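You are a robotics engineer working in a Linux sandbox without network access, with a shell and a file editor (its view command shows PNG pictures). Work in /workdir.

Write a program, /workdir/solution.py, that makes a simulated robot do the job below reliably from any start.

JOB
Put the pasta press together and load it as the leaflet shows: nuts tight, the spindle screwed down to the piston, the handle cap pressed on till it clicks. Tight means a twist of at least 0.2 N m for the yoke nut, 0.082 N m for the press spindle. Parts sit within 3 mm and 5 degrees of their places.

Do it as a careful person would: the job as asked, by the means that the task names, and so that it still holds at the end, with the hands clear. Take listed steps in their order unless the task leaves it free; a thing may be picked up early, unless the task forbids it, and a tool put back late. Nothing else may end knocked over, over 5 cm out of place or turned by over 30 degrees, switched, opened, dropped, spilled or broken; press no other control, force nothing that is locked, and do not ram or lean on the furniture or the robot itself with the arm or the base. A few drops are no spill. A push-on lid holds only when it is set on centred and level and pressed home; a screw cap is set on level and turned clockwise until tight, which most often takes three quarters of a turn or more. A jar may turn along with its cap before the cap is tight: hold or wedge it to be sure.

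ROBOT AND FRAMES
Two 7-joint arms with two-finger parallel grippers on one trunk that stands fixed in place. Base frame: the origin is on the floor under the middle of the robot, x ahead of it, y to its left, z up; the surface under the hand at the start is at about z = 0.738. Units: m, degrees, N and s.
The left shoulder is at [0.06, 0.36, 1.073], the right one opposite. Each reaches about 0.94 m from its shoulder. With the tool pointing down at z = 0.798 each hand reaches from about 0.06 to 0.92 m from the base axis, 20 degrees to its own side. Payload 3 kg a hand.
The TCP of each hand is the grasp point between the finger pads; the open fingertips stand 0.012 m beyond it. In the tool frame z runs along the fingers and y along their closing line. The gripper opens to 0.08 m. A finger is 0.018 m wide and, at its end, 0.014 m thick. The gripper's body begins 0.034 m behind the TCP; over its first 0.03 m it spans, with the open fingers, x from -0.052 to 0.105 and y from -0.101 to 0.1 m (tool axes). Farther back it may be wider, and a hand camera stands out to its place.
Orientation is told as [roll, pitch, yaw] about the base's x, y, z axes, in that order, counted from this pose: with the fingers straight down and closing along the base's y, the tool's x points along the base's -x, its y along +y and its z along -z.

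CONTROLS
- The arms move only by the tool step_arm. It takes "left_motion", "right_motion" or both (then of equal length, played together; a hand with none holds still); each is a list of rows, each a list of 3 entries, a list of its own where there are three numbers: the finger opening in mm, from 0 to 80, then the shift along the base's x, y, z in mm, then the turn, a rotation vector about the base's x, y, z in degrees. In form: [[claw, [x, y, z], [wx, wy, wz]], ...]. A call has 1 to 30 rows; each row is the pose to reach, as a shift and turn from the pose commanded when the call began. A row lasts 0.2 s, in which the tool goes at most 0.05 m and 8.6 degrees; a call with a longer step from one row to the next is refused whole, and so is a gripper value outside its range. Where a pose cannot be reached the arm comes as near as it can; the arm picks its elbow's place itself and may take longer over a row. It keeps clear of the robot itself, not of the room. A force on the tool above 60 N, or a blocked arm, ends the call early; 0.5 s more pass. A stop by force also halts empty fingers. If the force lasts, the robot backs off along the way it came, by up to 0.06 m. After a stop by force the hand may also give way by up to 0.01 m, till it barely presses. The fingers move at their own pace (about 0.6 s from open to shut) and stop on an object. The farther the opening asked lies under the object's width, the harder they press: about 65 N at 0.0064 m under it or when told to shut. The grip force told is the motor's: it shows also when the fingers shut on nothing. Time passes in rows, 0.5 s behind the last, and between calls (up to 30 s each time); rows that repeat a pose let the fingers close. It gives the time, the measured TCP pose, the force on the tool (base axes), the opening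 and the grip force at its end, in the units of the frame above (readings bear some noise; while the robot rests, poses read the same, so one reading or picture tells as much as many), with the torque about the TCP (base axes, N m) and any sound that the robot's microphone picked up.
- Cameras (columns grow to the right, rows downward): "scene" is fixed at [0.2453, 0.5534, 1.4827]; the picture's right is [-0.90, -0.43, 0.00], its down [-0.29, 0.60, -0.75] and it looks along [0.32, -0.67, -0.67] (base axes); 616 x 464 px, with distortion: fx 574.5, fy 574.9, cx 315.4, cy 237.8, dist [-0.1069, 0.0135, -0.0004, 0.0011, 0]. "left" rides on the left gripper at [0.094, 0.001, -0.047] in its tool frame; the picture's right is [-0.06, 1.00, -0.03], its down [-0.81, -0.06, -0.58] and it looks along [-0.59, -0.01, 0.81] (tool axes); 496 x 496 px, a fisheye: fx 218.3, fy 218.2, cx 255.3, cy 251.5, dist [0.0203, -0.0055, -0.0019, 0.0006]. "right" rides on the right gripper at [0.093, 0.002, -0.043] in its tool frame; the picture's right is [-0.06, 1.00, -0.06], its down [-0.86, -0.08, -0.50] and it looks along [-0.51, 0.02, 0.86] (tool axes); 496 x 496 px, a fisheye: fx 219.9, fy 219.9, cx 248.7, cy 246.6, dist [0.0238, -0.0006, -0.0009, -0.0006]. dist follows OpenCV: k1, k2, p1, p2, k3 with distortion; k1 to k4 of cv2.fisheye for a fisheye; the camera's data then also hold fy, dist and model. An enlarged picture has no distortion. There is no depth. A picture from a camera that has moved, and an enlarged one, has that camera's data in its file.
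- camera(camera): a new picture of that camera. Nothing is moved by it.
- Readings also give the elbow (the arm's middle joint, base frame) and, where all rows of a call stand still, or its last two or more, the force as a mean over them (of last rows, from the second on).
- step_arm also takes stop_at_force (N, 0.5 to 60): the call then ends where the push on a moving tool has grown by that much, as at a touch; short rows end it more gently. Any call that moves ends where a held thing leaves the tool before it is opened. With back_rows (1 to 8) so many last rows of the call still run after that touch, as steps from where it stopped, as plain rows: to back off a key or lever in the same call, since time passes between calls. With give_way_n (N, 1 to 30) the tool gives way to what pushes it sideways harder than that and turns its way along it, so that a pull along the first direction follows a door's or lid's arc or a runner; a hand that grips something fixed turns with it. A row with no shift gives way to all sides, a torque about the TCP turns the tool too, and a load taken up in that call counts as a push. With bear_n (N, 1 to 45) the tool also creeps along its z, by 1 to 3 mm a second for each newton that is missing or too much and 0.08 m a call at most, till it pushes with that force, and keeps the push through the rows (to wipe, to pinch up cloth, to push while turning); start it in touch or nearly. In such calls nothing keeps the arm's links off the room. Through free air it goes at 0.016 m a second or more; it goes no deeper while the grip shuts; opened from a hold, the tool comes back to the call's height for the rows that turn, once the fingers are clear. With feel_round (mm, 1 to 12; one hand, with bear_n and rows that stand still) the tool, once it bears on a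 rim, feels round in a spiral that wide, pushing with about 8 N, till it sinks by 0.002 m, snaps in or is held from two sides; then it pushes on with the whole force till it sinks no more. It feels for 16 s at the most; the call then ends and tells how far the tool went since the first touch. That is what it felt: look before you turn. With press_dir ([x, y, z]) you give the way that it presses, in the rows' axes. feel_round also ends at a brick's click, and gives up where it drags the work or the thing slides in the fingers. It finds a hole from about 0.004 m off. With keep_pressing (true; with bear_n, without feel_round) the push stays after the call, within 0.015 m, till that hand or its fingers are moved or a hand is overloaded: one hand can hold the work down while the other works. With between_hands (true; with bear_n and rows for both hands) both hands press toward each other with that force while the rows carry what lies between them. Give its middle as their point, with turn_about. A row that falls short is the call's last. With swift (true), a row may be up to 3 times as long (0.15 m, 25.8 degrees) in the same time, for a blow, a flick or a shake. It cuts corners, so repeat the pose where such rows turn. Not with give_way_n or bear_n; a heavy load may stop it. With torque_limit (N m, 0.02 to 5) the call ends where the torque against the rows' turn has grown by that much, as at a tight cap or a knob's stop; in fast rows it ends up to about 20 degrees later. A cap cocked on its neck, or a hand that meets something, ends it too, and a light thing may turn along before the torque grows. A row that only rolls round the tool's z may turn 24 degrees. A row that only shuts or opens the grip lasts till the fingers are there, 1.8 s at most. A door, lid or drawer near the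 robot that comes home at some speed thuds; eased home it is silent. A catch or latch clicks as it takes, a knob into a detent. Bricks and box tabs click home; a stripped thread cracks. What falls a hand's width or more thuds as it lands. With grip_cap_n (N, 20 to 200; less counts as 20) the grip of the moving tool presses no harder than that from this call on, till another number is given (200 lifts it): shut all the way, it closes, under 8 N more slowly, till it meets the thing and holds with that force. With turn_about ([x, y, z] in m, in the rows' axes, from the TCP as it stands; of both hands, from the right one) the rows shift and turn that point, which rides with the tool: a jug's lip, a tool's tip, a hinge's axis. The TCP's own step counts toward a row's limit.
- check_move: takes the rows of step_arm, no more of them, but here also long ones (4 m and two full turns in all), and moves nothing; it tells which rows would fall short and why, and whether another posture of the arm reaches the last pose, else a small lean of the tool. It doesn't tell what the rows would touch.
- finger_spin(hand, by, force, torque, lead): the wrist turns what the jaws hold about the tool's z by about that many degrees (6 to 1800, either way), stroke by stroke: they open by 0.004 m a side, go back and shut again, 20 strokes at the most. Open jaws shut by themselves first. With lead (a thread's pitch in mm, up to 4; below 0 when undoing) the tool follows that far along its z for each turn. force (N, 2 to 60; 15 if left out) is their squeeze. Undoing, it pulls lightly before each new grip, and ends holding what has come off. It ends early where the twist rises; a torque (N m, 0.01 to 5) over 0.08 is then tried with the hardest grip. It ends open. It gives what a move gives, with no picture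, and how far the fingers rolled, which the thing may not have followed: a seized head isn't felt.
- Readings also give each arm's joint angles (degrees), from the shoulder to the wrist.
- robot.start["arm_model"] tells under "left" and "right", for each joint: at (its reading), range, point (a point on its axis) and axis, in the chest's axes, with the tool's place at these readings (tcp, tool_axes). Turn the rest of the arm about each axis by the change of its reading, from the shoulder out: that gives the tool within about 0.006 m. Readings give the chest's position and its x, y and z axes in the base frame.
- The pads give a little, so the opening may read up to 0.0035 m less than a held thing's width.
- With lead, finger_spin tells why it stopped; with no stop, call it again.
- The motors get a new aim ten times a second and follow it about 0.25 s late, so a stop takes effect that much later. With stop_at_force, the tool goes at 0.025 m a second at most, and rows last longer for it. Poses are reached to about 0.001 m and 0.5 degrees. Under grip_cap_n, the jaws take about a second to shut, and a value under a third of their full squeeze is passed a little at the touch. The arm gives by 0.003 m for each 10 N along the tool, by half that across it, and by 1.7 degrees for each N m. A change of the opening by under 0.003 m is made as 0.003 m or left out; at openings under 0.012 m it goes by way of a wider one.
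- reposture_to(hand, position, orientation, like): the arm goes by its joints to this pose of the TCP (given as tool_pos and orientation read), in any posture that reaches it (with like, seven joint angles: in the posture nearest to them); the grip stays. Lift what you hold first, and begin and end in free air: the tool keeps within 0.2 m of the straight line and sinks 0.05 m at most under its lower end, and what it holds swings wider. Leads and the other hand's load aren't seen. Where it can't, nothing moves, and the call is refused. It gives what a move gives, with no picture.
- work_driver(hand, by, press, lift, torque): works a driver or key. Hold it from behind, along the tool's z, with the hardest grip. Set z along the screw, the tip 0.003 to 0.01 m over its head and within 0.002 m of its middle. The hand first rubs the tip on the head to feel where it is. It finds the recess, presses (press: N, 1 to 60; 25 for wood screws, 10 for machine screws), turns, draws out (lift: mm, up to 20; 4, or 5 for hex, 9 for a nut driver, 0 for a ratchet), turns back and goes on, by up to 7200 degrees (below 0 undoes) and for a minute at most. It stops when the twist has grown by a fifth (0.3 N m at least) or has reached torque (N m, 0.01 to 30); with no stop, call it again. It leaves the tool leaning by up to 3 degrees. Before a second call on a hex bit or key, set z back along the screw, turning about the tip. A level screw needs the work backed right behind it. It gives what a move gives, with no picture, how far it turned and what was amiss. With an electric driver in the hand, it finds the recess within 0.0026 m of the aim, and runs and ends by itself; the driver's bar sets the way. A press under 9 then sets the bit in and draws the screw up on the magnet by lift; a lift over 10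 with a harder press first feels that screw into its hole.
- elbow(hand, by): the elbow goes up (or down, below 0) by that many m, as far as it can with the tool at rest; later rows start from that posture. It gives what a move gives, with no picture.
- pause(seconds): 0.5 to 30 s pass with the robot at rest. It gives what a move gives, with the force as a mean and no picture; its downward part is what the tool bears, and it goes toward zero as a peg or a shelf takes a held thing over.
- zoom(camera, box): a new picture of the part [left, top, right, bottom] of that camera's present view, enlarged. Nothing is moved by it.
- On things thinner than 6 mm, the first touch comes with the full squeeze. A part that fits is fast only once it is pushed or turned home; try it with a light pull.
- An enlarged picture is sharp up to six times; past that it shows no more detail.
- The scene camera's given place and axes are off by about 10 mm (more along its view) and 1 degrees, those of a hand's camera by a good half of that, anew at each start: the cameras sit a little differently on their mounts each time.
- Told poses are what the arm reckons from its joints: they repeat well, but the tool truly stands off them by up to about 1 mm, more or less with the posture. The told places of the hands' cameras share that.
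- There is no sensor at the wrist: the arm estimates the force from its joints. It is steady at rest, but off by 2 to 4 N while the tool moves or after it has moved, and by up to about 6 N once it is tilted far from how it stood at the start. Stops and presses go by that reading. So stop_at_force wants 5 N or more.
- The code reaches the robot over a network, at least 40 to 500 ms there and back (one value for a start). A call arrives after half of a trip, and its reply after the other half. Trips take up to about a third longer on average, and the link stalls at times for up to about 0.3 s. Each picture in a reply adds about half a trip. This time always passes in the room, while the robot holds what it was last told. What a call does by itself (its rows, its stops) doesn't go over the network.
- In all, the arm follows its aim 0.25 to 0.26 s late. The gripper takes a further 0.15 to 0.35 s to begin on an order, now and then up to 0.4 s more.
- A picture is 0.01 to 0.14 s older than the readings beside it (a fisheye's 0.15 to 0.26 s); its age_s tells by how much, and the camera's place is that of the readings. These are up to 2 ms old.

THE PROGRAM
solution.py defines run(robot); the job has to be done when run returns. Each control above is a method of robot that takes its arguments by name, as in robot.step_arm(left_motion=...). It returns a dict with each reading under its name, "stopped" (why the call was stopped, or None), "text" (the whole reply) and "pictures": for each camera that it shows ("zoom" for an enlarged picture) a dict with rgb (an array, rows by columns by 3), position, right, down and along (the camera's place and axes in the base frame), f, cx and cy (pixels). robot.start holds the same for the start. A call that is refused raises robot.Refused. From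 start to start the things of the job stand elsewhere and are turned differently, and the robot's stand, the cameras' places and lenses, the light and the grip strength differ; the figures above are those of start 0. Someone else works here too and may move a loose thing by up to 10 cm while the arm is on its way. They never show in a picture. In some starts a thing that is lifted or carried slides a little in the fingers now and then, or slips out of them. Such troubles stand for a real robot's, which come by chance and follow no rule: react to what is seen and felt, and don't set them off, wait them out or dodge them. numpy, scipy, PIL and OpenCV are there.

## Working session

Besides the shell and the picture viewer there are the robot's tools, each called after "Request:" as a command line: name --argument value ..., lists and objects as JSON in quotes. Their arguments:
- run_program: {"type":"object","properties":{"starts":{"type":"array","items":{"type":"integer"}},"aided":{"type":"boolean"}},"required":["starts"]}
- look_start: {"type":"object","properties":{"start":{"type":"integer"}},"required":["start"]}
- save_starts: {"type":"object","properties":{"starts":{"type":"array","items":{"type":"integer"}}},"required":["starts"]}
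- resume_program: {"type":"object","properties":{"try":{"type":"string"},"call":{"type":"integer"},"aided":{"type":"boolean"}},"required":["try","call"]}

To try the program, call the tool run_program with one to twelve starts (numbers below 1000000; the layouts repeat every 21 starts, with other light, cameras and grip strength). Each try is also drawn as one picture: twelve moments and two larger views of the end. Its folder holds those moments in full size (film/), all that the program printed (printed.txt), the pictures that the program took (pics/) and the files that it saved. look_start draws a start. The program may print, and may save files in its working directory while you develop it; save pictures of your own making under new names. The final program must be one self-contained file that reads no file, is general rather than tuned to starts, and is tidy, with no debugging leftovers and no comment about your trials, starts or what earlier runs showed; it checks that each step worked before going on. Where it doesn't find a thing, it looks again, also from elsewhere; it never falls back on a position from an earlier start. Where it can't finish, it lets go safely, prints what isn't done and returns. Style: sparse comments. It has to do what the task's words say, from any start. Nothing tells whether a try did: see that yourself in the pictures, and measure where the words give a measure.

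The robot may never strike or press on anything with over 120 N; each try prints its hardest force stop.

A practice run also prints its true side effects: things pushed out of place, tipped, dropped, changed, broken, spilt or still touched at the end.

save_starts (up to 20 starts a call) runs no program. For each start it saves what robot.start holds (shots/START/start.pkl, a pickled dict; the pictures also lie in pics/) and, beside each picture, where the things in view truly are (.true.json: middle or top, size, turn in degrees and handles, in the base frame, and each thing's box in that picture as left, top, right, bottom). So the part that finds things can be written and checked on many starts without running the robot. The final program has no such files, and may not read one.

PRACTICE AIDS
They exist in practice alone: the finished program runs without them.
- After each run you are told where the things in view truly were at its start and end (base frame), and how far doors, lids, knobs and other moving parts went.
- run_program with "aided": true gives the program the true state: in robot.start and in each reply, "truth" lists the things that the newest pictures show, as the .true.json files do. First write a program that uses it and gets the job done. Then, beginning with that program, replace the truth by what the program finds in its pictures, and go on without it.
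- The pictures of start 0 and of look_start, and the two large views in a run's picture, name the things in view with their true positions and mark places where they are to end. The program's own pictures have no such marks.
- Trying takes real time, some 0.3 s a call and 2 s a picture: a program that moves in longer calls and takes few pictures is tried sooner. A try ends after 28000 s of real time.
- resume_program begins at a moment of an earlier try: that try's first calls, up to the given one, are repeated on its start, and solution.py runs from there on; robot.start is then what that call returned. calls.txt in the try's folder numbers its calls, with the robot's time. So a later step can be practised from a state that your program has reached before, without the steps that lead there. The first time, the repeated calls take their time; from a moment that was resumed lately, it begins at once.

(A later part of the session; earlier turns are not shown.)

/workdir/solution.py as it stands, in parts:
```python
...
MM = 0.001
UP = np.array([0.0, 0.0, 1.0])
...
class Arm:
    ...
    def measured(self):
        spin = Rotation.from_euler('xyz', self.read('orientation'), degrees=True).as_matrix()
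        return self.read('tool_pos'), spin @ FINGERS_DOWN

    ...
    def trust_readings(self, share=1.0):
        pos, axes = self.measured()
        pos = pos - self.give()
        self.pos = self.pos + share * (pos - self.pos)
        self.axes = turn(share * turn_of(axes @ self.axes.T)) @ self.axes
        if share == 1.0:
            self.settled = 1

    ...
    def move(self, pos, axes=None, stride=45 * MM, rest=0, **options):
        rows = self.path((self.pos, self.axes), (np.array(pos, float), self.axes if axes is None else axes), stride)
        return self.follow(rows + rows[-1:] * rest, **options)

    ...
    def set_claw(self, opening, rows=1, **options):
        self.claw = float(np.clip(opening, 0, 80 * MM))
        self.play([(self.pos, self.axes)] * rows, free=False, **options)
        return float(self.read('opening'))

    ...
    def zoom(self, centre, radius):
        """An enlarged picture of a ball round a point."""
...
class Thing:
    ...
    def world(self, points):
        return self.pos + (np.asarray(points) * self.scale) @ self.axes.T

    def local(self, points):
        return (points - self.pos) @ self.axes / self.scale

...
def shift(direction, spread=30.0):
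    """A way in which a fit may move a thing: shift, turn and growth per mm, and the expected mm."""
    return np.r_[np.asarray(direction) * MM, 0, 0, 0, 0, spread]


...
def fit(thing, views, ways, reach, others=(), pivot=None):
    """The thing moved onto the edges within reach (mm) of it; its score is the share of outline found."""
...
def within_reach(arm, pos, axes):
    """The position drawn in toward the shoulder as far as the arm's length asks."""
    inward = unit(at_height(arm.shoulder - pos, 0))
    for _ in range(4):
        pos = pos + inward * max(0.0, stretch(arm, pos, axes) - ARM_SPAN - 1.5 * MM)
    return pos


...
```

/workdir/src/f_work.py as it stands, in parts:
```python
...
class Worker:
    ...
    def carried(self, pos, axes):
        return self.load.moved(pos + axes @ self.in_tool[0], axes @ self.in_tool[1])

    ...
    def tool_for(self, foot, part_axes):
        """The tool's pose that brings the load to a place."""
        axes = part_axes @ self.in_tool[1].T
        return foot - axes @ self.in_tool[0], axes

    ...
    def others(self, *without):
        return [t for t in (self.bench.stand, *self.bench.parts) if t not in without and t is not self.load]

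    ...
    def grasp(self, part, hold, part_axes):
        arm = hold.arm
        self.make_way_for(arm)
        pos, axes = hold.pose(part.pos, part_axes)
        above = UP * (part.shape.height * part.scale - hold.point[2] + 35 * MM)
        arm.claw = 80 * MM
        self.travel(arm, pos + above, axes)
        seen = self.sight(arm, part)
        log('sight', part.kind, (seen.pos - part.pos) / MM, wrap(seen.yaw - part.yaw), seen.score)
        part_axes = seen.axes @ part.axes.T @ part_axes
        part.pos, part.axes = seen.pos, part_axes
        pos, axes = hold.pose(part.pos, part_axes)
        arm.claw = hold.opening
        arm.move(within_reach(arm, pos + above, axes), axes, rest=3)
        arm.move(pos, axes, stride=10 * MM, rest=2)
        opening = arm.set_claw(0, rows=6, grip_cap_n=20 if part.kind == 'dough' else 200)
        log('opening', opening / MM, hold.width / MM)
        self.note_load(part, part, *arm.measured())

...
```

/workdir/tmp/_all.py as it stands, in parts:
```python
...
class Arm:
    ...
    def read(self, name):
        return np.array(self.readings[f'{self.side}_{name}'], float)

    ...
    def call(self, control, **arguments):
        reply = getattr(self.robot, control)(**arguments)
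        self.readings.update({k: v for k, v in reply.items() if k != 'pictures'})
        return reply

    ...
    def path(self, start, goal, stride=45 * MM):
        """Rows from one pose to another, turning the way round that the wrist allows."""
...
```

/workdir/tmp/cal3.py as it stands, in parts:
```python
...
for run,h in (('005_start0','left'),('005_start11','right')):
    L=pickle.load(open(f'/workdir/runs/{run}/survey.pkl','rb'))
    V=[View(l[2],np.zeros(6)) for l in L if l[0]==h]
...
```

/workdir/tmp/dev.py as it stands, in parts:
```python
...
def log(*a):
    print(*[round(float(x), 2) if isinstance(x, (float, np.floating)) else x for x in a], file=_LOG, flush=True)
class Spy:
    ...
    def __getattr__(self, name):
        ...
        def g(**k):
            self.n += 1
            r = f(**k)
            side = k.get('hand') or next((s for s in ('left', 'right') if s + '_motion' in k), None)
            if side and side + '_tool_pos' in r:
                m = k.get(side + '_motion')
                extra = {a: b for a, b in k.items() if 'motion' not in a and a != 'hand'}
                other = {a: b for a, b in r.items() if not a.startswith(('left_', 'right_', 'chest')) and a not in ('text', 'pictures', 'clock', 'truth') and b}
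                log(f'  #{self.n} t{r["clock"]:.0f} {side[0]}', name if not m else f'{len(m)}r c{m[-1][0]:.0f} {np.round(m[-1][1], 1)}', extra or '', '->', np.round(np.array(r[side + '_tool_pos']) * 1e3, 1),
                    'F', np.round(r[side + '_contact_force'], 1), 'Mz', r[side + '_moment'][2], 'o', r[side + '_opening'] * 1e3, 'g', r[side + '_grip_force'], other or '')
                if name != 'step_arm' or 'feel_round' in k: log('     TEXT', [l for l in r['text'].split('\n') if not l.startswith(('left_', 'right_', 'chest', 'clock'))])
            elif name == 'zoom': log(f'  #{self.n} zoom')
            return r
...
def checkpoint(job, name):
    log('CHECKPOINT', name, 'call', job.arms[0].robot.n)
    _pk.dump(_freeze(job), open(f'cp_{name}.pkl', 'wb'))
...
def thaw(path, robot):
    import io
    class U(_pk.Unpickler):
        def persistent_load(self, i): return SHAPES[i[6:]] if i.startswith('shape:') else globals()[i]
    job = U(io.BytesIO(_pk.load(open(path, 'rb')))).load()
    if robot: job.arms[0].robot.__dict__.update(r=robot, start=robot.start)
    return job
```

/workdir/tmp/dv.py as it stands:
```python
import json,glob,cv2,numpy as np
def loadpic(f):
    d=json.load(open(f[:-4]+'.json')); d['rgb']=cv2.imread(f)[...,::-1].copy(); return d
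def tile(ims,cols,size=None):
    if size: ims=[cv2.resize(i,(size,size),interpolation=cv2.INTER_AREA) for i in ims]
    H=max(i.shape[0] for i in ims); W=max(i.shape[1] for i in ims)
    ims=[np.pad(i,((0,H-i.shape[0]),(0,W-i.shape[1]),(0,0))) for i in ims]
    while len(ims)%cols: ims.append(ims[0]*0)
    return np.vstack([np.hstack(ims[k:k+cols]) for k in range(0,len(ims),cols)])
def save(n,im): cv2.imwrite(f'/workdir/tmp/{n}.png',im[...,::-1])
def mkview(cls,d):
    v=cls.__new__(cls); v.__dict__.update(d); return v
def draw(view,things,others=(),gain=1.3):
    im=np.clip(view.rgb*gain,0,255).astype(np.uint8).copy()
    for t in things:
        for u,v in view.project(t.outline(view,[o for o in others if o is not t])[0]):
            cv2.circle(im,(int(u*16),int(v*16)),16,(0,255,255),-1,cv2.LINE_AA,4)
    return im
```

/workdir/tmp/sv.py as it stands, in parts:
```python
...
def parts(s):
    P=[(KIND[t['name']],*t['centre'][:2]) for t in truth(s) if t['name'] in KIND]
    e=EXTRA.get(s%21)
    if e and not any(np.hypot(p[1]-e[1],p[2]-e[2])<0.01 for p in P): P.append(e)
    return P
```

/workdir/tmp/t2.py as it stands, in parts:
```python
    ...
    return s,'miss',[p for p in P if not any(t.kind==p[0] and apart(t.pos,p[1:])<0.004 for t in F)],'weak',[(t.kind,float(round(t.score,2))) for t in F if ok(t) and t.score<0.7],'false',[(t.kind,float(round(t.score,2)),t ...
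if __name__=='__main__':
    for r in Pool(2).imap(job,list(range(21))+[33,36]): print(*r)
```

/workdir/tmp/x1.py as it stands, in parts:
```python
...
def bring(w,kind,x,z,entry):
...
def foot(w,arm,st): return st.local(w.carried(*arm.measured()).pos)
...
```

```bash
cd /workdir && sed -n '/CHECKPOINT survey/,$p' runs/011_start4/log.txt | grep -v zoom | cut -c1-230 | sed "s/{'stop_at_force': 7}/S7/; s/  */ /g" | grep -v -E " c80 "
```

```text
CHECKPOINT survey call 74
737.42 [ 729.45 -120.12 737.42] 95.53 [('pillar', 1.08), ('spindle', 1.0), ('yoke', 0.98), ('nut', 0.98), ('pillar', 0.87), ('handle', 0.86), ('dough', 0.86), ('barrel', 0.85), ('cap', 0.85), ('piston', 0.83), ('nut', 0.8), ('die
PLAN die 16.85 right 0 90.0 50.24
sight die [0.66 0.6 0. ] 0.0 0.7
 #80 t125 r 4r c62 [ 0.6 0.6 -0. ] -> [ 555.6 -149.1 788.1] F [-0.8 -1.1 1.5] Mz 0.17 o 62.2 g 0.0 {"right joints allow a turn about the tool's z of": [230.0, -180.0]}
 #81 t127 r 6r c62 [ 0.1 0.1 -32.6] -> [ 556.3 -148.7 755.2] F [-1.5 -0.8 0.1] Mz 0.04 o 62.2 g 0.0 {"right joints allow a turn about the tool's z of": [230.0, -180.0]}
 #82 t129 r 6r c0 [0. 0. 0.] {'grip_cap_n': 200} -> [ 556.3 -148.6 755.4] F [-0.5 -1.4 -0.8] Mz 0.01 o 44.8 g 43.3 {"right joints allow a turn about the tool's z of": [230.0, -180.0]}
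opening 44.8 45.86
 #83 t134 r 20r c0 [173.1 28.1 88.1] -> [ 729. -120.4 843.2] F [-0.9 -1.2 -1.8] Mz 0.08 o 44.8 g 43.0 {"right joints allow a turn about the tool's z of": [170.0, -200.0]}
in hand die [ 0.41 -0.36 -0.02] [ 0. -0.27 0. ] 0.65
stand [0.95 0.54 0. ] 0.48 0.47
 #89 t138 r 3r c0 [ 1. 1.2 -5.7] -> [ 730.2 -118.9 837.4] F [ 0.1 -2.8 -1.4] Mz 0.0 o 44.8 g 43.3 {"right joints allow a turn about the tool's z of": [170.0, -200.0]}
 #90 t140 r 11r c0 [ 0. -0. -12.4] S7 -> [ 730.6 -118.9 826.7] F [-3.3 -1. 3.2] Mz -0.02 o 44.8 g 43.0 {"right joints allow a turn about the tool's z of": [170.0, -200.0]}
foot [ 0.34 -0.3 74.65]
 #91 t141 r 6r c0 [ 0. 0. -6.7] S7 -> [ 730.7 -118.9 826.7] F [-2.6 -0.7 0.7] Mz 0.05 o 44.8 g 42.9 {'stopped': "stopped in row 2 (right hand): the force on the tool changed by as much as was asked; the com
foot [ 0.33 -0.43 74.65]
 #92 t143 r 3r c62 [0. 0. 0.] -> [ 730.6 -118.9 826.7] F [-3.1 -0.8 0.8] Mz 0.02 o 61.4 g 0.0 {"right joints allow a turn about the tool's z of": [170.0, -200.0]}
 #93 t145 r 5r c62 [ 0. 0. 40.] -> [ 730.3 -118.5 867.3] F [-0.7 -1. -0.6] Mz 0.03 o 61.4 g 0.0 {"right joints allow a turn about the tool's z of": [170.0, -200.0]}
CHECKPOINT 0die call 96
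PLAN barrel 9.75 right 0 65.0 45.24
sight barrel [-0.11 -0.26 0. ] 0.0 0.66
 #101 t155 r 4r c64 [-0.3 -0.2 -0. ] -> [ 639.6 -225.4 867.8] F [ 0.6 -0.6 1.7] Mz -0.04 o 63.6 g 0.0 {"right joints allow a turn about the tool's z of": [210.0, -190.0]}
 #102 t157 r 7r c64 [ 0.1 0.1 -45.9] -> [ 639.8 -225.3 822.1] F [-0.4 -1.2 2.1] Mz 0.03 o 63.6 g 0.0 {"right joints allow a turn about the tool's z of": [210.0, -190.0]}
 #103 t159 r 6r c0 [0. 0. 0.] {'grip_cap_n': 200} -> [ 639.7 -225.1 822.2] F [-0.1 -1.3 2.4] Mz 0.0 o 47.7 g 43.8 {"right joints allow a turn about the tool's z of": [210.0, -190.0]}
opening 47.7 47.77
 #104 t164 r 20r c0 [ 89.4 104.8 103.3] -> [ 729.2 -120.2 925. ] F [-2.4 -1.9 -2.4] Mz 0.13 o 47.7 g 44.3 {"right joints allow a turn about the tool's z of": [160.0, -200.0]}
in hand barrel [ 0.33 -0.13 -0.32] [-0. 0.15 0. ] 0.64
stand [1.12 0.25 0. ] -0.18 0.52
 #110 t168 r 3r c0 [ 1.1 0.4 -6. ] -> [ 730.2 -119.6 919. ] F [-0.2 -1.6 -4.6] Mz 0.02 o 47.7 g 44.0 {"right joints allow a turn about the tool's z of": [160.0, -200.0]}
 #111 t171 r 11r c0 [ 0. -0.1 -12.6] S7 -> [ 730.2 -119.9 906.2] F [ 0.2 -1. -3.1] Mz 0.11 o 47.7 g 43.8 {"right joints allow a turn about the tool's z of": [160.0, -200.0]}
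foot [-0.19 0.43 88.26]
 #112 t173 r 12r c0 [ 0. 0. -18.2] S7 -> [ 730.7 -119.7 898.5] F [-0.2 -1.3 -0.7] Mz 0.13 o 47.7 g 43.7 {'stopped': "stopped in row 8 (right hand): the force on the tool changed by as much as was asked; th
foot [ 0.08 -0.29 80.2 ]
 #113 t174 r 3r c64 [0. 0. 0.] -> [ 730.7 -119.7 898.5] F [-0.1 -1.7 2.1] Mz 0.13 o 63.6 g 0.1 {"right joints allow a turn about the tool's z of": [160.0, -210.0]}
 #114 t176 r 5r c64 [ 0. 0. 40.] -> [ 730. -120.4 938.8] F [-0.3 -1.3 -0.3] Mz 0.0 o 63.6 g 0.0 {"right joints allow a turn about the tool's z of": [160.0, -200.0]}
CHECKPOINT 1barrel call 117
PLAN dough 9.22 right 0 85.0 40.24
sight dough [0.35 1.83 0. ] 0.0 0.58
 #122 t187 r 4r c52 [ 0.3 1.9 -0.2] -> [667.1 125.7 839.2] F [-0.2 -2.7 1.3] Mz 0.09 o 52.9 g 0.2 {"right joints allow a turn about the tool's z of": [170.0, -180.0]}
 #123 t189 r 7r c52 [ 0. 0. -42.1] -> [667.1 125.7 796.9] F [-0.1 -1.1 0.9] Mz 0.12 o 52.9 g 0.1 {"right joints allow a turn about the tool's z of": [170.0, -180.0]}
 #124 t192 r 6r c0 [0. 0. 0.] {'grip_cap_n': 20} -> [667.2 125.7 797.4] F [ 0.1 -0.7 0.8] Mz 0.11 o 23.3 g 17.0 {"right joints allow a turn about the tool's z of": [170.0, -180.0]}
opening 23.3 36.3
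 #125 t198 r 21r c0 [ 62.2 -245.8 183.7] -> [ 729.6 -120.2 981. ] F [-0.4 -0.3 -0.2] Mz 0.01 o 21.8 g 17.9 {"right joints allow a turn about the tool's z of": [150.0, -210.0]}
in hand dough [ 1.77 -0.02 0.37] [-0. 0.24 0. ] 0.09
stand [-0.02 0.26 0. ] -0.15 0.51
 #130 t202 r 3r c0 [ 1.1 1.3 -5.4] -> [ 730.5 -118.6 975.6] F [ 1.4 -0.8 -0.8] Mz 0.1 o 21.8 g 18.2 {"right joints allow a turn about the tool's z of": [150.0, -210.0]}
 #131 t204 r 11r c0 [ 0. -0. -12.4] S7 -> [ 730.7 -118.6 962.6] F [-0.1 -1.2 -0.6] Mz 0.21 o 21.8 g 17.5 {"right joints allow a turn about the tool's z of": [150.0, -210.0]}
foot [ -0.1 0.03 172.53]
 #132 t209 r 21r c0 [ 0. 0. -36.3] S7 -> [ 730. -118.5 926.2] F [ 0.1 -1.1 -1. ] Mz 0.14 o 21.8 g 17.9 {"right joints allow a turn about the tool's z of": [150.0, -210.0]}
foot [ 0.02 0.84 134.43]
 #133 t211 r 3r c52 [0. 0. 0.] -> [ 729.9 -118.6 926.3] F [-0.3 -1.7 -0.4] Mz 0.15 o 52.9 g 0.1 {"right joints allow a turn about the tool's z of": [150.0, -210.0]}
 #134 t212 r 5r c52 [ 0. 0. 40.] -> [ 730.3 -118.4 966.1] F [-0.4 -3.1 -0.6] Mz 0.05 o 52.9 g 0.1 {"right joints allow a turn about the tool's z of": [150.0, -210.0]}
CHECKPOINT 2dough call 137
PLAN piston 8.33 right 0 5.0 45.24
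sight piston [0.72 0.59 0. ] 0.0 0.55
 #141 t222 r 4r c55 [0.8 0.6 0.1] -> [577.4 -83.9 808.5] F [ 0.8 -1.6 -1.2] Mz -0.02 o 59.9 g 0.1 {"right joints allow a turn about the tool's z of": [130.0, -270.0]}
 #142 t223 r 6r c55 [ 0. 0. -39.2] -> [577.3 -84.1 770. ] F [-0.5 -1.6 0.7] Mz 0.09 o 54.8 g 0.0 {"right joints allow a turn about the tool's z of": [130.0, -270.0]}
 #143 t225 r 6r c0 [0. 0. 0.] {'grip_cap_n': 200} -> [577.2 -84.1 769.7] F [-0.8 -1.4 0.4] Mz 0.09 o 38.1 g 44.1 {"right joints allow a turn about the tool's z of": [130.0, -270.0]}
opening 38.1 39.17
 #144 t229 r 16r c0 [151.8 -36.9 183.6] -> [ 729.3 -121.2 952.7] F [ 0.2 -1.2 0.7] Mz 0.04 o 37.7 g 42.2 {"right joints allow a turn about the tool's z of": [150.0, -200.0]}
in hand piston [ 1.54 -0.33 -0.84] [ 0. 2.16 -0. ] 0.48
stand [-0.05 0.23 0. ] -0.16 0.46
 #150 t233 r 3r c0 [-0. 0.8 -6.5] -> [ 728.6 -120.1 947.2] F [ 0. 0.2 -0.5] Mz 0.06 o 37.7 g 42.1 {"right joints allow a turn about the tool's z of": [160.0, -200.0]}
 #151 t236 r 11r c0 [ 0.1 0. -12.5] S7 -> [ 729.4 -119.8 938.5] F [ 1.1 -1.7 1.1] Mz 0.18 o 37.7 g 41.9 {'stopped': "stopped in row 10 (right hand): the force on the tool changed by as much as was asked; t
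foot [ 0.25 -0.09 177.55]
 #152 t237 r 3r c55 [0. 0. 0.] -> [ 729.4 -119.9 938.5] F [ 1. -1.6 1.2] Mz 0.16 o 55.5 g 0.0 {"right joints allow a turn about the tool's z of": [160.0, -200.0]}
 #153 t239 r 5r c55 [ 0. 0. 40.] -> [ 729.3 -120.3 978.5] F [ 0. -1.5 -0.9] Mz -0.03 o 55.5 g 0.1 {"right joints allow a turn about the tool's z of": [150.0, -200.0]}
CHECKPOINT 3piston call 156
PLAN pillar 13.72 right 0 60.0 60.24
sight pillar [0.28 0.5 0. ] 0.0 0.53
 #161 t248 r 4r c33 [0.2 0.3 0. ] -> [ 837.1 -281.1 909.7] F [-0.1 0.1 0.1] Mz 0.1 o 32.9 g 0.0 {"right joints allow a turn about the tool's z of": [180.0, -170.0]}
 #162 t250 r 7r c33 [ 0.1 -0.1 -42.2] -> [ 837.6 -281.5 867.2] F [-1.6 -0.9 1.2] Mz 0.04 o 32.9 g 0.0 {"right joints allow a turn about the tool's z of": [180.0, -170.0]}
 #163 t253 r 6r c0 [0. 0. 0.] {'grip_cap_n': 200} -> [ 837.4 -281.4 867.3] F [-1.8 -1. 2.1] Mz -0.01 o 16.3 g 43.9 {"right joints allow a turn about the tool's z of": [180.0, -170.0]}
opening 16.3 17.2
 #164 t257 r 16r c0 [-112.6 104. 233.5] -> [ 724.8 -177.2 1101.8] F [-1.2 -1.2 -0.7] Mz 0.05 o 15.9 g 44.4 {"right joints allow a turn about the tool's z of": [170.0, -180.0]}
in hand pillar [ 0.67 -0.42 -0.37] [ 0. 0.25 -0. ] 0.49
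stand [0.37 0.86 0. ] 0.31 0.53
 #170 t260 r 3r c0 [ 0.4 1.2 -6.3] -> [ 725.5 -175.8 1094.3] F [-0.8 -0.2 -1.7] Mz 0.19 o 15.9 g 44.3 {"right joints allow a turn about the tool's z of": [170.0, -180.0]}
 #171 t263 r 11r c0 [ -0.1 -0.1 -12.3] S7 -> [ 725.4 -176.1 1081.9] F [-0.9 0. -0.8] Mz 0.08 o 15.9 g 44.1 {"right joints allow a turn about the tool's z of": [170.0, -180.0]}
foot [-60.43 -0.03 236.52]
 #172 t268 r 22r c0 [ 0. 0. -108.8] S7 -> [ 725.5 -175.8 973. ] F [-1.4 -1.9 -0.8] Mz 0.26 o 15.9 g 44.3 {"right joints allow a turn about the tool's z of": [170.0, -180.0]}
 #173 t270 r 8r c0 [ 0. 0. -29.7] S7 -> [ 725.6 -176.2 944.1] F [-0.9 -1.9 -0.8] Mz 0.17 o 15.9 g 44.0 {"right joints allow a turn about the tool's z of": [170.0, -190.0]}
foot [-60.32 -0.34 92.28]
 #174 t272 r 3r c33 [0. 0. 0.] -> [ 725.6 -176.2 944.1] F [-0.5 -1.9 0.3] Mz 0.16 o 32.9 g 0.2 {"right joints allow a turn about the tool's z of": [170.0, -190.0]}
 #175 t274 r 5r c33 [ 0. 0. 40.] -> [ 725.3 -176.1 984. ] F [-0.9 0.1 -0.7] Mz 0.01 o 32.9 g 0.1 {"right joints allow a turn about the tool's z of": [170.0, -180.0]}
CHECKPOINT 4pillar call 178
PLAN pillar 14.88 right 0 130.0 70.24
sight pillar [-1.06 1.43 0. ] 0.0 0.51
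 #183 t284 r 4r c33 [-1.1 1.4 -0.1] -> [ 822.5 -196.6 909.5] F [ 0.5 -0.8 -0.4] Mz 0.03 o 33.7 g 0.0 {"right joints allow a turn about the tool's z of": [250.0, -100.0]}
 #184 t286 r 7r c33 [ -0. 0.1 -42.1] -> [ 822.2 -196.1 867. ] F [-0.9 0.6 -0.6] Mz 0.09 o 33.7 g 0.0 {"right joints allow a turn about the tool's z of": [250.0, -100.0]}
 #185 t288 r 6r c0 [0. 0. 0.] {'grip_cap_n': 200} -> [ 822.2 -196.1 867.1] F [-1.1 0.6 -0.4] Mz 0.11 o 16.3 g 43.8 {"right joints allow a turn about the tool's z of": [250.0, -100.0]}
opening 16.3 17.2
 #186 t292 r 18r c0 [-88.2 133.1 233.3] -> [ 733.5 -62.8 1100.9] F [-0.1 -1.5 -1.4] Mz 0.02 o 16.3 g 44.0 {"right joints allow a turn about the tool's z of": [170.0, -170.0]}
in hand pillar [ 1.1 0.08 -0.41] [ 0. 0.26 -0. ] 0.46
stand [0.51 0.87 0. ] 0.11 0.52
 #192 t296 r 3r c0 [ 0.8 1.4 -6.2] -> [ 735. -61.3 1094.1] F [ 0.9 -2.6 0. ] Mz 0.16 o 16.3 g 43.3 {"right joints allow a turn about the tool's z of": [170.0, -170.0]}
 #193 t299 r 11r c0 [ -0. -0. -12.3] S7 -> [ 735.4 -61.4 1081.9] F [-1.2 -0.6 -1.9] Mz 0.09 o 16.3 g 44.6 {"right joints allow a turn about the tool's z of": [170.0, -170.0]}
foot [ 59.68 -0.55 236.77]
 #194 t304 r 22r c0 [ 0. 0. -108.8] S7 -> [735.1 -61.2 973.1] F [-2.3 -0.8 -1.3] Mz -0.1 o 16.3 g 44.2 {"right joints allow a turn about the tool's z of": [170.0, -180.0]}
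 #195 t306 r 8r c0 [ 0. 0. -29.7] S7 -> [735. -61.3 943.4] F [-1.6 -1.4 -2.8] Mz 0.05 o 16.3 g 44.9 {"right joints allow a turn about the tool's z of": [170.0, -180.0]}
foot [59.75 -0.12 91.79]
 #196 t308 r 3r c33 [0. 0. 0.] -> [734.9 -61.3 943.4] F [-0.8 -1.8 -0.4] Mz 0.08 o 33.3 g 0.1 {"right joints allow a turn about the tool's z of": [170.0, -180.0]}
 #197 t310 r 5r c33 [ 0. 0. 40.] -> [734.7 -61.8 984. ] F [ 1. -2.1 -2. ] Mz 0.09 o 33.3 g 0.1 {"right joints allow a turn about the tool's z of": [170.0, -180.0]}
CHECKPOINT 5pillar call 200
PLAN yoke 18.46 right 0 71.91 85.24
sight yoke [-0.01 0.69 0. ] -0.06 0.48
 #205 t322 r 4r c50 [-0. 0.8 0.1] -> [ 711.5 -389.8 797.2] F [ 0.8 -1.3 1.5] Mz 0.01 o 50.7 g 0.1 {"right joints allow a turn about the tool's z of": [220.0, -160.0]}
 #206 t324 r 7r c50 [ 0. -0. -45.] -> [ 712.3 -390.2 752.5] F [-0.1 0.2 1.5] Mz 0.03 o 50.7 g 0.0 {"right joints allow a turn about the tool's z of": [220.0, -160.0]}
 #207 t326 r 6r c0 [0. 0. 0.] {'grip_cap_n': 200} -> [ 712.2 -390. 752.5] F [-0.4 0.9 -0.1] Mz -0.04 o 34.4 g 44.0 {"right joints allow a turn about the tool's z of": [220.0, -160.0]}
opening 34.4 34.39
 #208 t330 r 18r c0 [ 14.8 227.1 244.7] -> [ 726.4 -162.6 997.1] F [ 0.3 -1.9 -1.1] Mz 0.2 o 34.4 g 43.6 {"right joints allow a turn about the tool's z of": [190.0, -160.0]}
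in hand yoke [-0.36 -0.14 -0.75] [-0. -0.24 0. ] 0.35
stand [0.73 2.1 0. ] 0.08 0.56
 #214 t334 r 3r c0 [ 0.6 1.8 -6.3] -> [ 727.6 -161.4 990.3] F [ 0.8 -1. -1.5] Mz 0.14 o 34.4 g 43.9 {"right joints allow a turn about the tool's z of": [190.0, -160.0]}
 #215 t337 r 11r c0 [ -0.1 0.1 -12.3] S7 -> [ 727. -161.2 978.1] F [ 1.2 -0.4 0.2] Mz 0.26 o 34.4 g 43.5 {"right joints allow a turn about the tool's z of": [200.0, -160.0]}
foot [ -0.19 0.24 236.7 ]
 #216 t340 r 19r c0 [ 0. 0. -33.4] S7 -> [ 727. -161.4 956.3] F [-2.8 -2.3 -1.1] Mz 0.11 o 34.4 g 44.6 {'stopped': "stopped in row 14 (right hand): the force on the tool changed by as much as was asked; t
foot [ -0.32 0.07 214.11]
 #217 t342 r 3r c50 [0. 0. 0.] -> [ 727.3 -161.2 957.1] F [ 0.1 -1.9 0.6] Mz 0.17 o 50.3 g 0.1 {"right joints allow a turn about the tool's z of": [200.0, -160.0]}
 #218 t344 r 5r c50 [ 0. 0. 40.] -> [ 727. -161.3 997.4] F [-1. -1.1 0.4] Mz 0.21 o 50.3 g 0.0 {"right joints allow a turn about the tool's z of": [190.0, -160.0]}
CHECKPOINT 6yoke call 220
```

View /workdir/runs/011_start4/film.png

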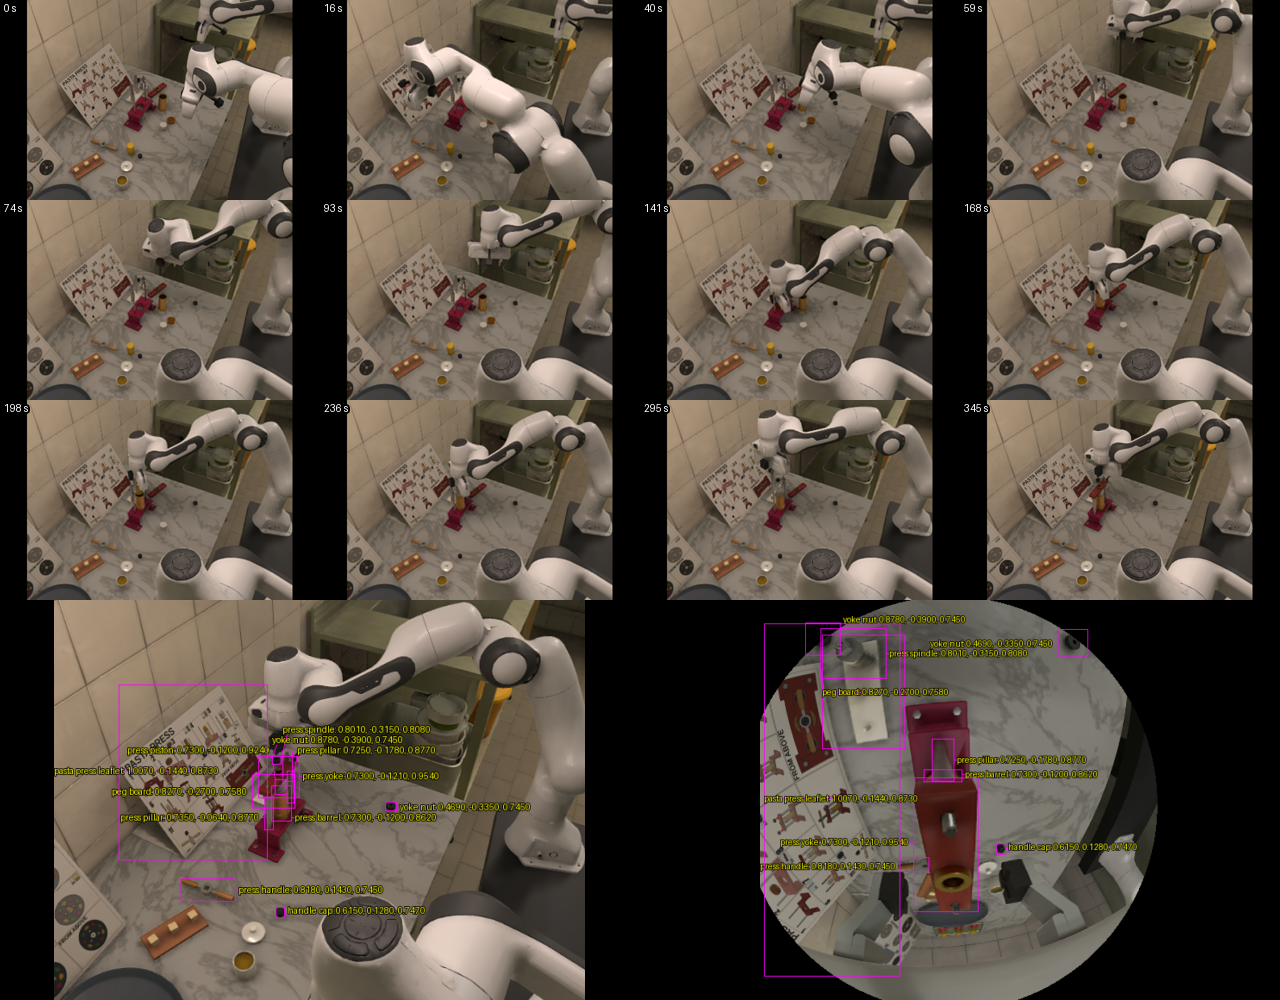

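```bash
cd /workdir
python - <<'EOF'
s=open('/workdir/tmp/dev.py').read()
s=s.replace("a.startswith(('left_', 'right_', 'chest')) and","a.startswith(('left', 'right', 'chest')) and").replace("l.startswith(('left_', 'right_',","l.startswith(('left', 'right',")
s=s.replace("                log(f'  #{self.n} t","                if other.get('stopped') and 'changed by as much' in other['stopped']: other['stopped'] = 'TOUCH'\n                log(f'  #{self.n} t")
open('/workdir/tmp/dev.py','w').write(s)
EOF
ls runs/011_start4/pics | grep png | tr '\n' ' '; grep -m1 "stopped in" runs/011_start4/log.txt; grep -E "zoom" runs/011_start4/log.txt | tr -d '\n' | sed 's/ zoom //g'; sed -n 138,150p runs/011_start4/calls.txt | cut -c1-120
```

```text
000_left.png 000_right.png 000_scene.png 006_zoom.png 011_zoom.png 015_zoom.png 020_zoom.png 025_zoom.png 030_zoom.png 035_zoom.png 040_zoom.png 045_zoom.png 051_zoom.png 056_zoom.png 061_zoom.png 066_zoom.png 071_zoom.png 076_zoom.png 081_zoom.png 085_zoom.png 090_zoom.png 096_zoom.png 105_zoom.png 106_zoom.png 107_zoom.png 116_zoom.png 121_zoom.png 129_zoom.png 130_zoom.png 131_zoom.png 141_zoom.png 145_zoom.png 153_zoom.png 154_zoom.png 155_zoom.png 164_zoom.png 167_zoom.png 175_zoom.png 176_zoom.png 177_zoom.png 185_zoom.png 189_zoom.png 197_zoom.png 198_zoom.png 199_zoom.png 209_zoom.png 214_zoom.png 221_zoom.png 222_zoom.png 223_zoom.png 234_zoom.png 238_zoom.png 246_zoom.png 247_zoom.png 248_zoom.png 255_zoom.png   #91 t141 r 6r c0 [ 0.   0.  -6.7] {'stop_at_force': 7} -> [ 730.7 -118.9  826.7] F [-2.6 -0.7  0.7] Mz 0.05 o 44.8 g 42.9 {'stopped': "stopped in row 2 (right hand): the force on the tool changed by as much as was asked; the commanded pose now lies on the row's line, as far along as the tool got", "right joints allow a turn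 about the tool's z of": [170.0, -200.0], 'stopped in row 2 (right hand)': "the force on the tool changed by as much as was asked; the commanded pose now lies on the row's line, as far along as the tool got"}
  #5 #9 #13 #17 #21 #25 #29 #33 #37 #42 #46 #50 #54 #58 #62 #66 #70 #74 #79 #86 #87 #88 #96 #100 #107 #108 #109 #117 #121 #127 #128 #129 #137 #140 #147 #148 #149 #156 #160 #167 #168 #169 #178 #182 #189 #190 #191 #200 #204 #211 #212 #213 #220 zoom138 218.8 s step_arm
139 219.9 s pause
140 220.0 s zoom
141 221.5 s step_arm
142 223.3 s step_arm
143 225.3 s step_arm
144 229.1 s step_arm
145 230.2 s pause
146 231.3 s pause
147 231.4 s zoom
148 231.6 s zoom
149 231.8 s zoom
150 233.1 s step_arm
```

```bash
cd /workdir && cat > tmp/show.py <<'EOF'
"""show.py RUN call [call...] -> tmp/a.png (zoom pictures by call number)"""
import sys,re,glob,cv2,numpy as np
sys.path.insert(0,'/workdir/tmp')
from dv import *
def rundir(run): return glob.glob(f'/workdir/runs/{run}' if '_' in run else f'/workdir/runs/{run}_*')[0]
def zooms(run):
    d=rundir(run)
    calls=[int(x) for x in re.findall(r'#(\d+) zoom',open(d+'/log.txt').read())]
    return dict(zip(calls[::-1],sorted(glob.glob(d+'/pics/*_zoom.png'),key=lambda f:-int(f.split('/')[-1].split('_')[0]))))
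if __name__=='__main__':
    ims=[]
    for a in sys.argv[1:]:
        if a[0]=='0' or '_' in a: Z=zooms(a); continue
        im=np.clip(loadpic(Z[int(a)])['rgb']*1.4,0,255).astype(np.uint8); cv2.putText(im,a,(5,25),0,0.8,(0,255,0),2); ims.append(im)
    n=len(ims); T=tile(ims,min(n,4 if n>6 or n==4 else 3)); k=min(1,1500/T.shape[1])
    save('a',cv2.resize(T,None,fx=k,fy=k,interpolation=cv2.INTER_AREA))
EOF
python tmp/show.py 011 86 88 96 117 127 137 147 156 168 178 211 220
```

```text
(no output)
```

View /workdir/tmp/a.png

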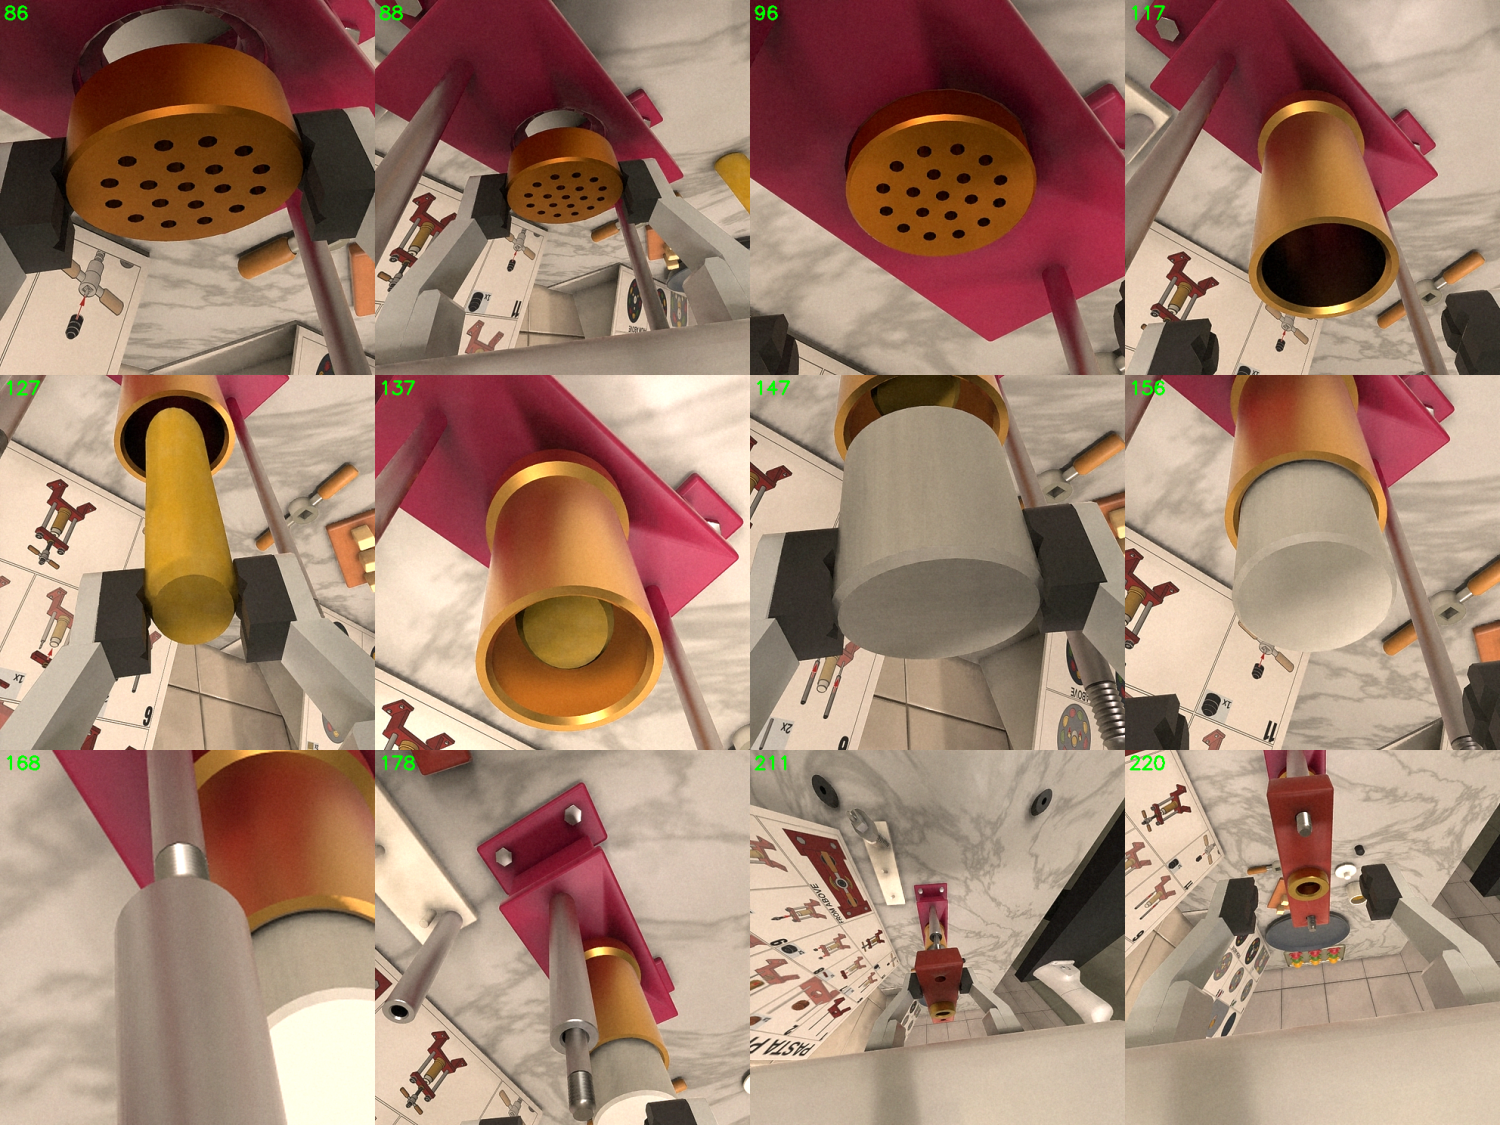

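```bash
cd /workdir && python - <<'EOF'
s=open('/workdir/src/f_work.py').read()
s=s.replace("""        opening = arm.set_claw(0, rows=6, grip_cap_n=20 if part.kind == 'dough' else 200)
""","""        opening = arm.set_claw(hold.width - 2.5 * MM if part.kind == 'dough' else 0, rows=5)
""")
open('/workdir/src/f_work.py','w').write(s)
s=open('/workdir/tmp/x1.py').read()
s=s[:s.index('def run')]
open('/workdir/tmp/x0.py','w').write(s+'''
def down(w,arm,s2,x,z,g,stride=1.5,f=7):
    r=arm.move(*w.tool_for(s2.world([x,0,z]),g),stride=stride*MM,stop_at_force=f,free=False,rest=2); log('foot',foot(w,arm,s2)); return r['stopped']
def drop(w,arm,t,h,z=None):
    p=w.carried(*arm.measured()); t.pos,t.axes=p.pos,p.axes; w.load=None
    arm.set_claw(h.opening,rows=3)
    arm.move(within_reach(arm,arm.pos+0.04*UP,arm.axes),stride=10*MM)
    if z: t.pos[2]=w.bench.stand.world([0,0,z])[2]
    v=arm.zoom(t.middle,min(t.reach+0.02,0.06))
    f=fit(t,[v],[shift(UP)]+[shift([1,0,0],.3),shift([0,1,0],.3)],6,w.others(t)); log('SEEN',t.kind,w.bench.stand.local(f.pos),f.score)
''')
EOF
cat > tmp/x2.py <<'EOF'
def run(robot):
    w=thaw('/workdir/runs/011_start4/cp_1barrel.pkl',robot)
    arm,t,h,g,s2=bring(w,'dough',0,135,180)
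    down(w,arm,s2,0,135,g,2); drop(w,arm,t,h,90); checkpoint(w,'dough')
    arm,t,h,g,s2=bring(w,'piston',0,163,180)
    for f in (7,14,25):
        if not down(w,arm,s2,0,162,g,1,f): break
    drop(w,arm,t,h); checkpoint(w,'piston')
    for x in (-60,60):
        arm,t,h,g,s2=bring(w,'pillar',x,92,244)
        down(w,arm,s2,x,237,g) or down(w,arm,s2,x,92,g,5); drop(w,arm,t,h,80)
    arm,t,h,g,s2=bring(w,'yoke',0,212,244)
    down(w,arm,s2,0,205,g); drop(w,arm,t,h); checkpoint(w,'yoke')
    w.bench.parts.sort(key=lambda t:t.pos[0])
    arm,t,h,g,s2=bring(w,'nut',-60,228,244)
    down(w,arm,s2,-60,222,g,1); arm.zoom(w.carried(*arm.measured()).pos,0.035); checkpoint(w,'nuton')
    for k in range(3):
        r=arm.call('finger_spin',hand=arm.side,by=360,lead=1.5,torque=0.3); arm.trust_readings(); arm.resting=False
        arm.zoom(w.carried(*arm.measured()).pos,0.035); log('foot',foot(w,arm,s2),arm.read('joint angles'),arm.read('orientation'))
        if r['stopped']: break
EOF
cat src/*.py tmp/dev.py tmp/x0.py tmp/x2.py > solution.py
```

```text
(no output)
```

Request:
resume_program --try "011_start4" --call 117

```text
start 4: the program crashed; ended at 192 s after 7 calls; force stops 0; side effects: press dough was dropped, not set down; picture: runs/012_start4/film.png
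truly, at the start (base frame, m): bronze die middle [0.556, -0.15, 0.745], turned 106.0 degrees; press barrel middle [0.639, -0.226, 0.785], turned 109.0 degrees; roll of stiff dough middle [0.667, 0.124, 0.771], turned -93.0 degrees; press piston middle [0.577, -0.085, 0.756], turned 50.0 degrees; press pillar middle [0.823, -0.198, 0.812], turned -21.0 degrees; press pillar middle [0.836, -0.283, 0.812], turned 77.0 degrees; press yoke middle [0.724, -0.351, 0.75], turned -108.0 degrees; press handle middle [0.818, 0.143, 0.745], turned 1.0 degrees; yoke nut middle [0.469, -0.335, 0.745], turned 102.0 degrees; yoke nut middle [0.878, -0.39, 0.745], turned -128.0 degrees; press spindle middle [0.801, -0.315, 0.808], turned -70.0 degrees; handle cap middle [0.615, 0.128, 0.747], turned 128.0 degrees
truly, at the end (base frame, m): bronze die middle [0.73, -0.121, 0.816], turned 64.0 degrees; press barrel middle [0.731, -0.121, 0.862], turned 89.0 degrees; roll of stiff dough middle [0.662, 0.124, 0.771], turned -82.0 degrees; press piston middle [0.577, -0.085, 0.756], turned 50.0 degrees; press pillar middle [0.823, -0.198, 0.812], turned -21.0 degrees; press pillar middle [0.836, -0.283, 0.812], turned 77.0 degrees; press yoke middle [0.724, -0.351, 0.75], turned -108.0 degrees; press handle middle [0.818, 0.143, 0.745], turned 1.0 degrees; yoke nut middle [0.469, -0.335, 0.745], turned 102.0 degrees; yoke nut middle [0.878, -0.39, 0.745], turned -128.0 degrees; press spindle middle [0.801, -0.315, 0.808], turned -70.0 degrees; handle cap middle [0.615, 0.128, 0.747], turned 128.0 degrees; sauce pot lid middle [0.65, 0.205, 0.752], turned -99.0 degrees; hard cheese cube middle [0.802, 0.231, 0.757], turned -115.0 degrees; sauce pot middle [0.624, 0.294, 0.759], turned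 -144.0 degrees; hard cheese cube middle [0.827, 0.279, 0.757], turned -123.0 degrees
Traceback (most recent call last):
  File "solution.py", line 1137, in run
    arm,t,h,g,s2=bring(w,'dough',0,135,180)
                 ~~~~~^^^^^^^^^^^^^^^^^^^^^
  File "solution.py", line 1118, in bring
    w.travel(arm,*w.tool_for(st.world([x,0,entry+12]),g))
    ~~~~~~~~^^^^^^^^^^^^^^^^^^^^^^^^^^^^^^^^^^^^^^^^^^^^^
  File "solution.py", line 1012, in travel
    raise Trouble(f'the {arm.side} arm was stopped on its way')
<run_path>.Trouble: the right arm was stopped on its way
```

```bash
cd /workdir && cat > tmp/lg <<'EOF'
#!/bin/bash
# lg RUN [from-regex] [to-regex]
d=$(ls -d /workdir/runs/$1* | head -1); [ -d /workdir/runs/$1 ] && d=/workdir/runs/$1
sed -n "/${2:-.}/,/${3:-NEVERMATCH}/p" $d/log.txt | grep -v " zoom$" | sed "s/{'stop_at_force': \([0-9.]*\)}/S\1/; s/  */ /g; s/{'stopped': 'TOUCH'.*/TOUCH/; s/\[ /[/g" | cut -c1-${W:-260}
EOF
chmod +x tmp/lg; W=500 tmp/lg 012
```

```text
PLAN dough 9.22 right 0 85.0 40.24
 #118 t183 r 20r c80 [-63.4 243.9 -99.4] -> [667. 123.7 839.4] F [-0.3 -1.5 1.7] Mz 0.11 o 79.9 g 0.1 
sight dough [0.53 1.76 0. ] 0.0 0.59
 #121 t186 r 4r c52 [0.5 1.8 -0. ] -> [667.5 125.5 839.6] F [-0.2 -1.8 0.7] Mz 0.14 o 52.9 g 0.0 
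 #122 t188 r 7r c52 [-0. 0. -42.2] -> [667.3 125.8 797.2] F [-0.5 -0.8 0.9] Mz -0.06 o 52.9 g 0.0 
 #123 t190 r 5r c34 [0. 0. 0.] -> [667.4 125.8 797.3] F [-0.4 -0.8 1.3] Mz -0.04 o 34.0 g 1.9 
opening 34.0 36.3
 #124 t192 r 21r c34 [62.1 -245.6 183.5] -> [667. 125.7 1009.5] F [-0.4 -0.5 1. ] Mz 0.04 o 33.7 g 0.1 {'stopped': 'stopped in row 5 (right hand): the held thing left the tool; the commanded pose is now the measured one', 'heard': 'thud', 'stopped in row 5 (right hand)': 'the held thing left the tool; the commanded pose is now the measured one'}
```

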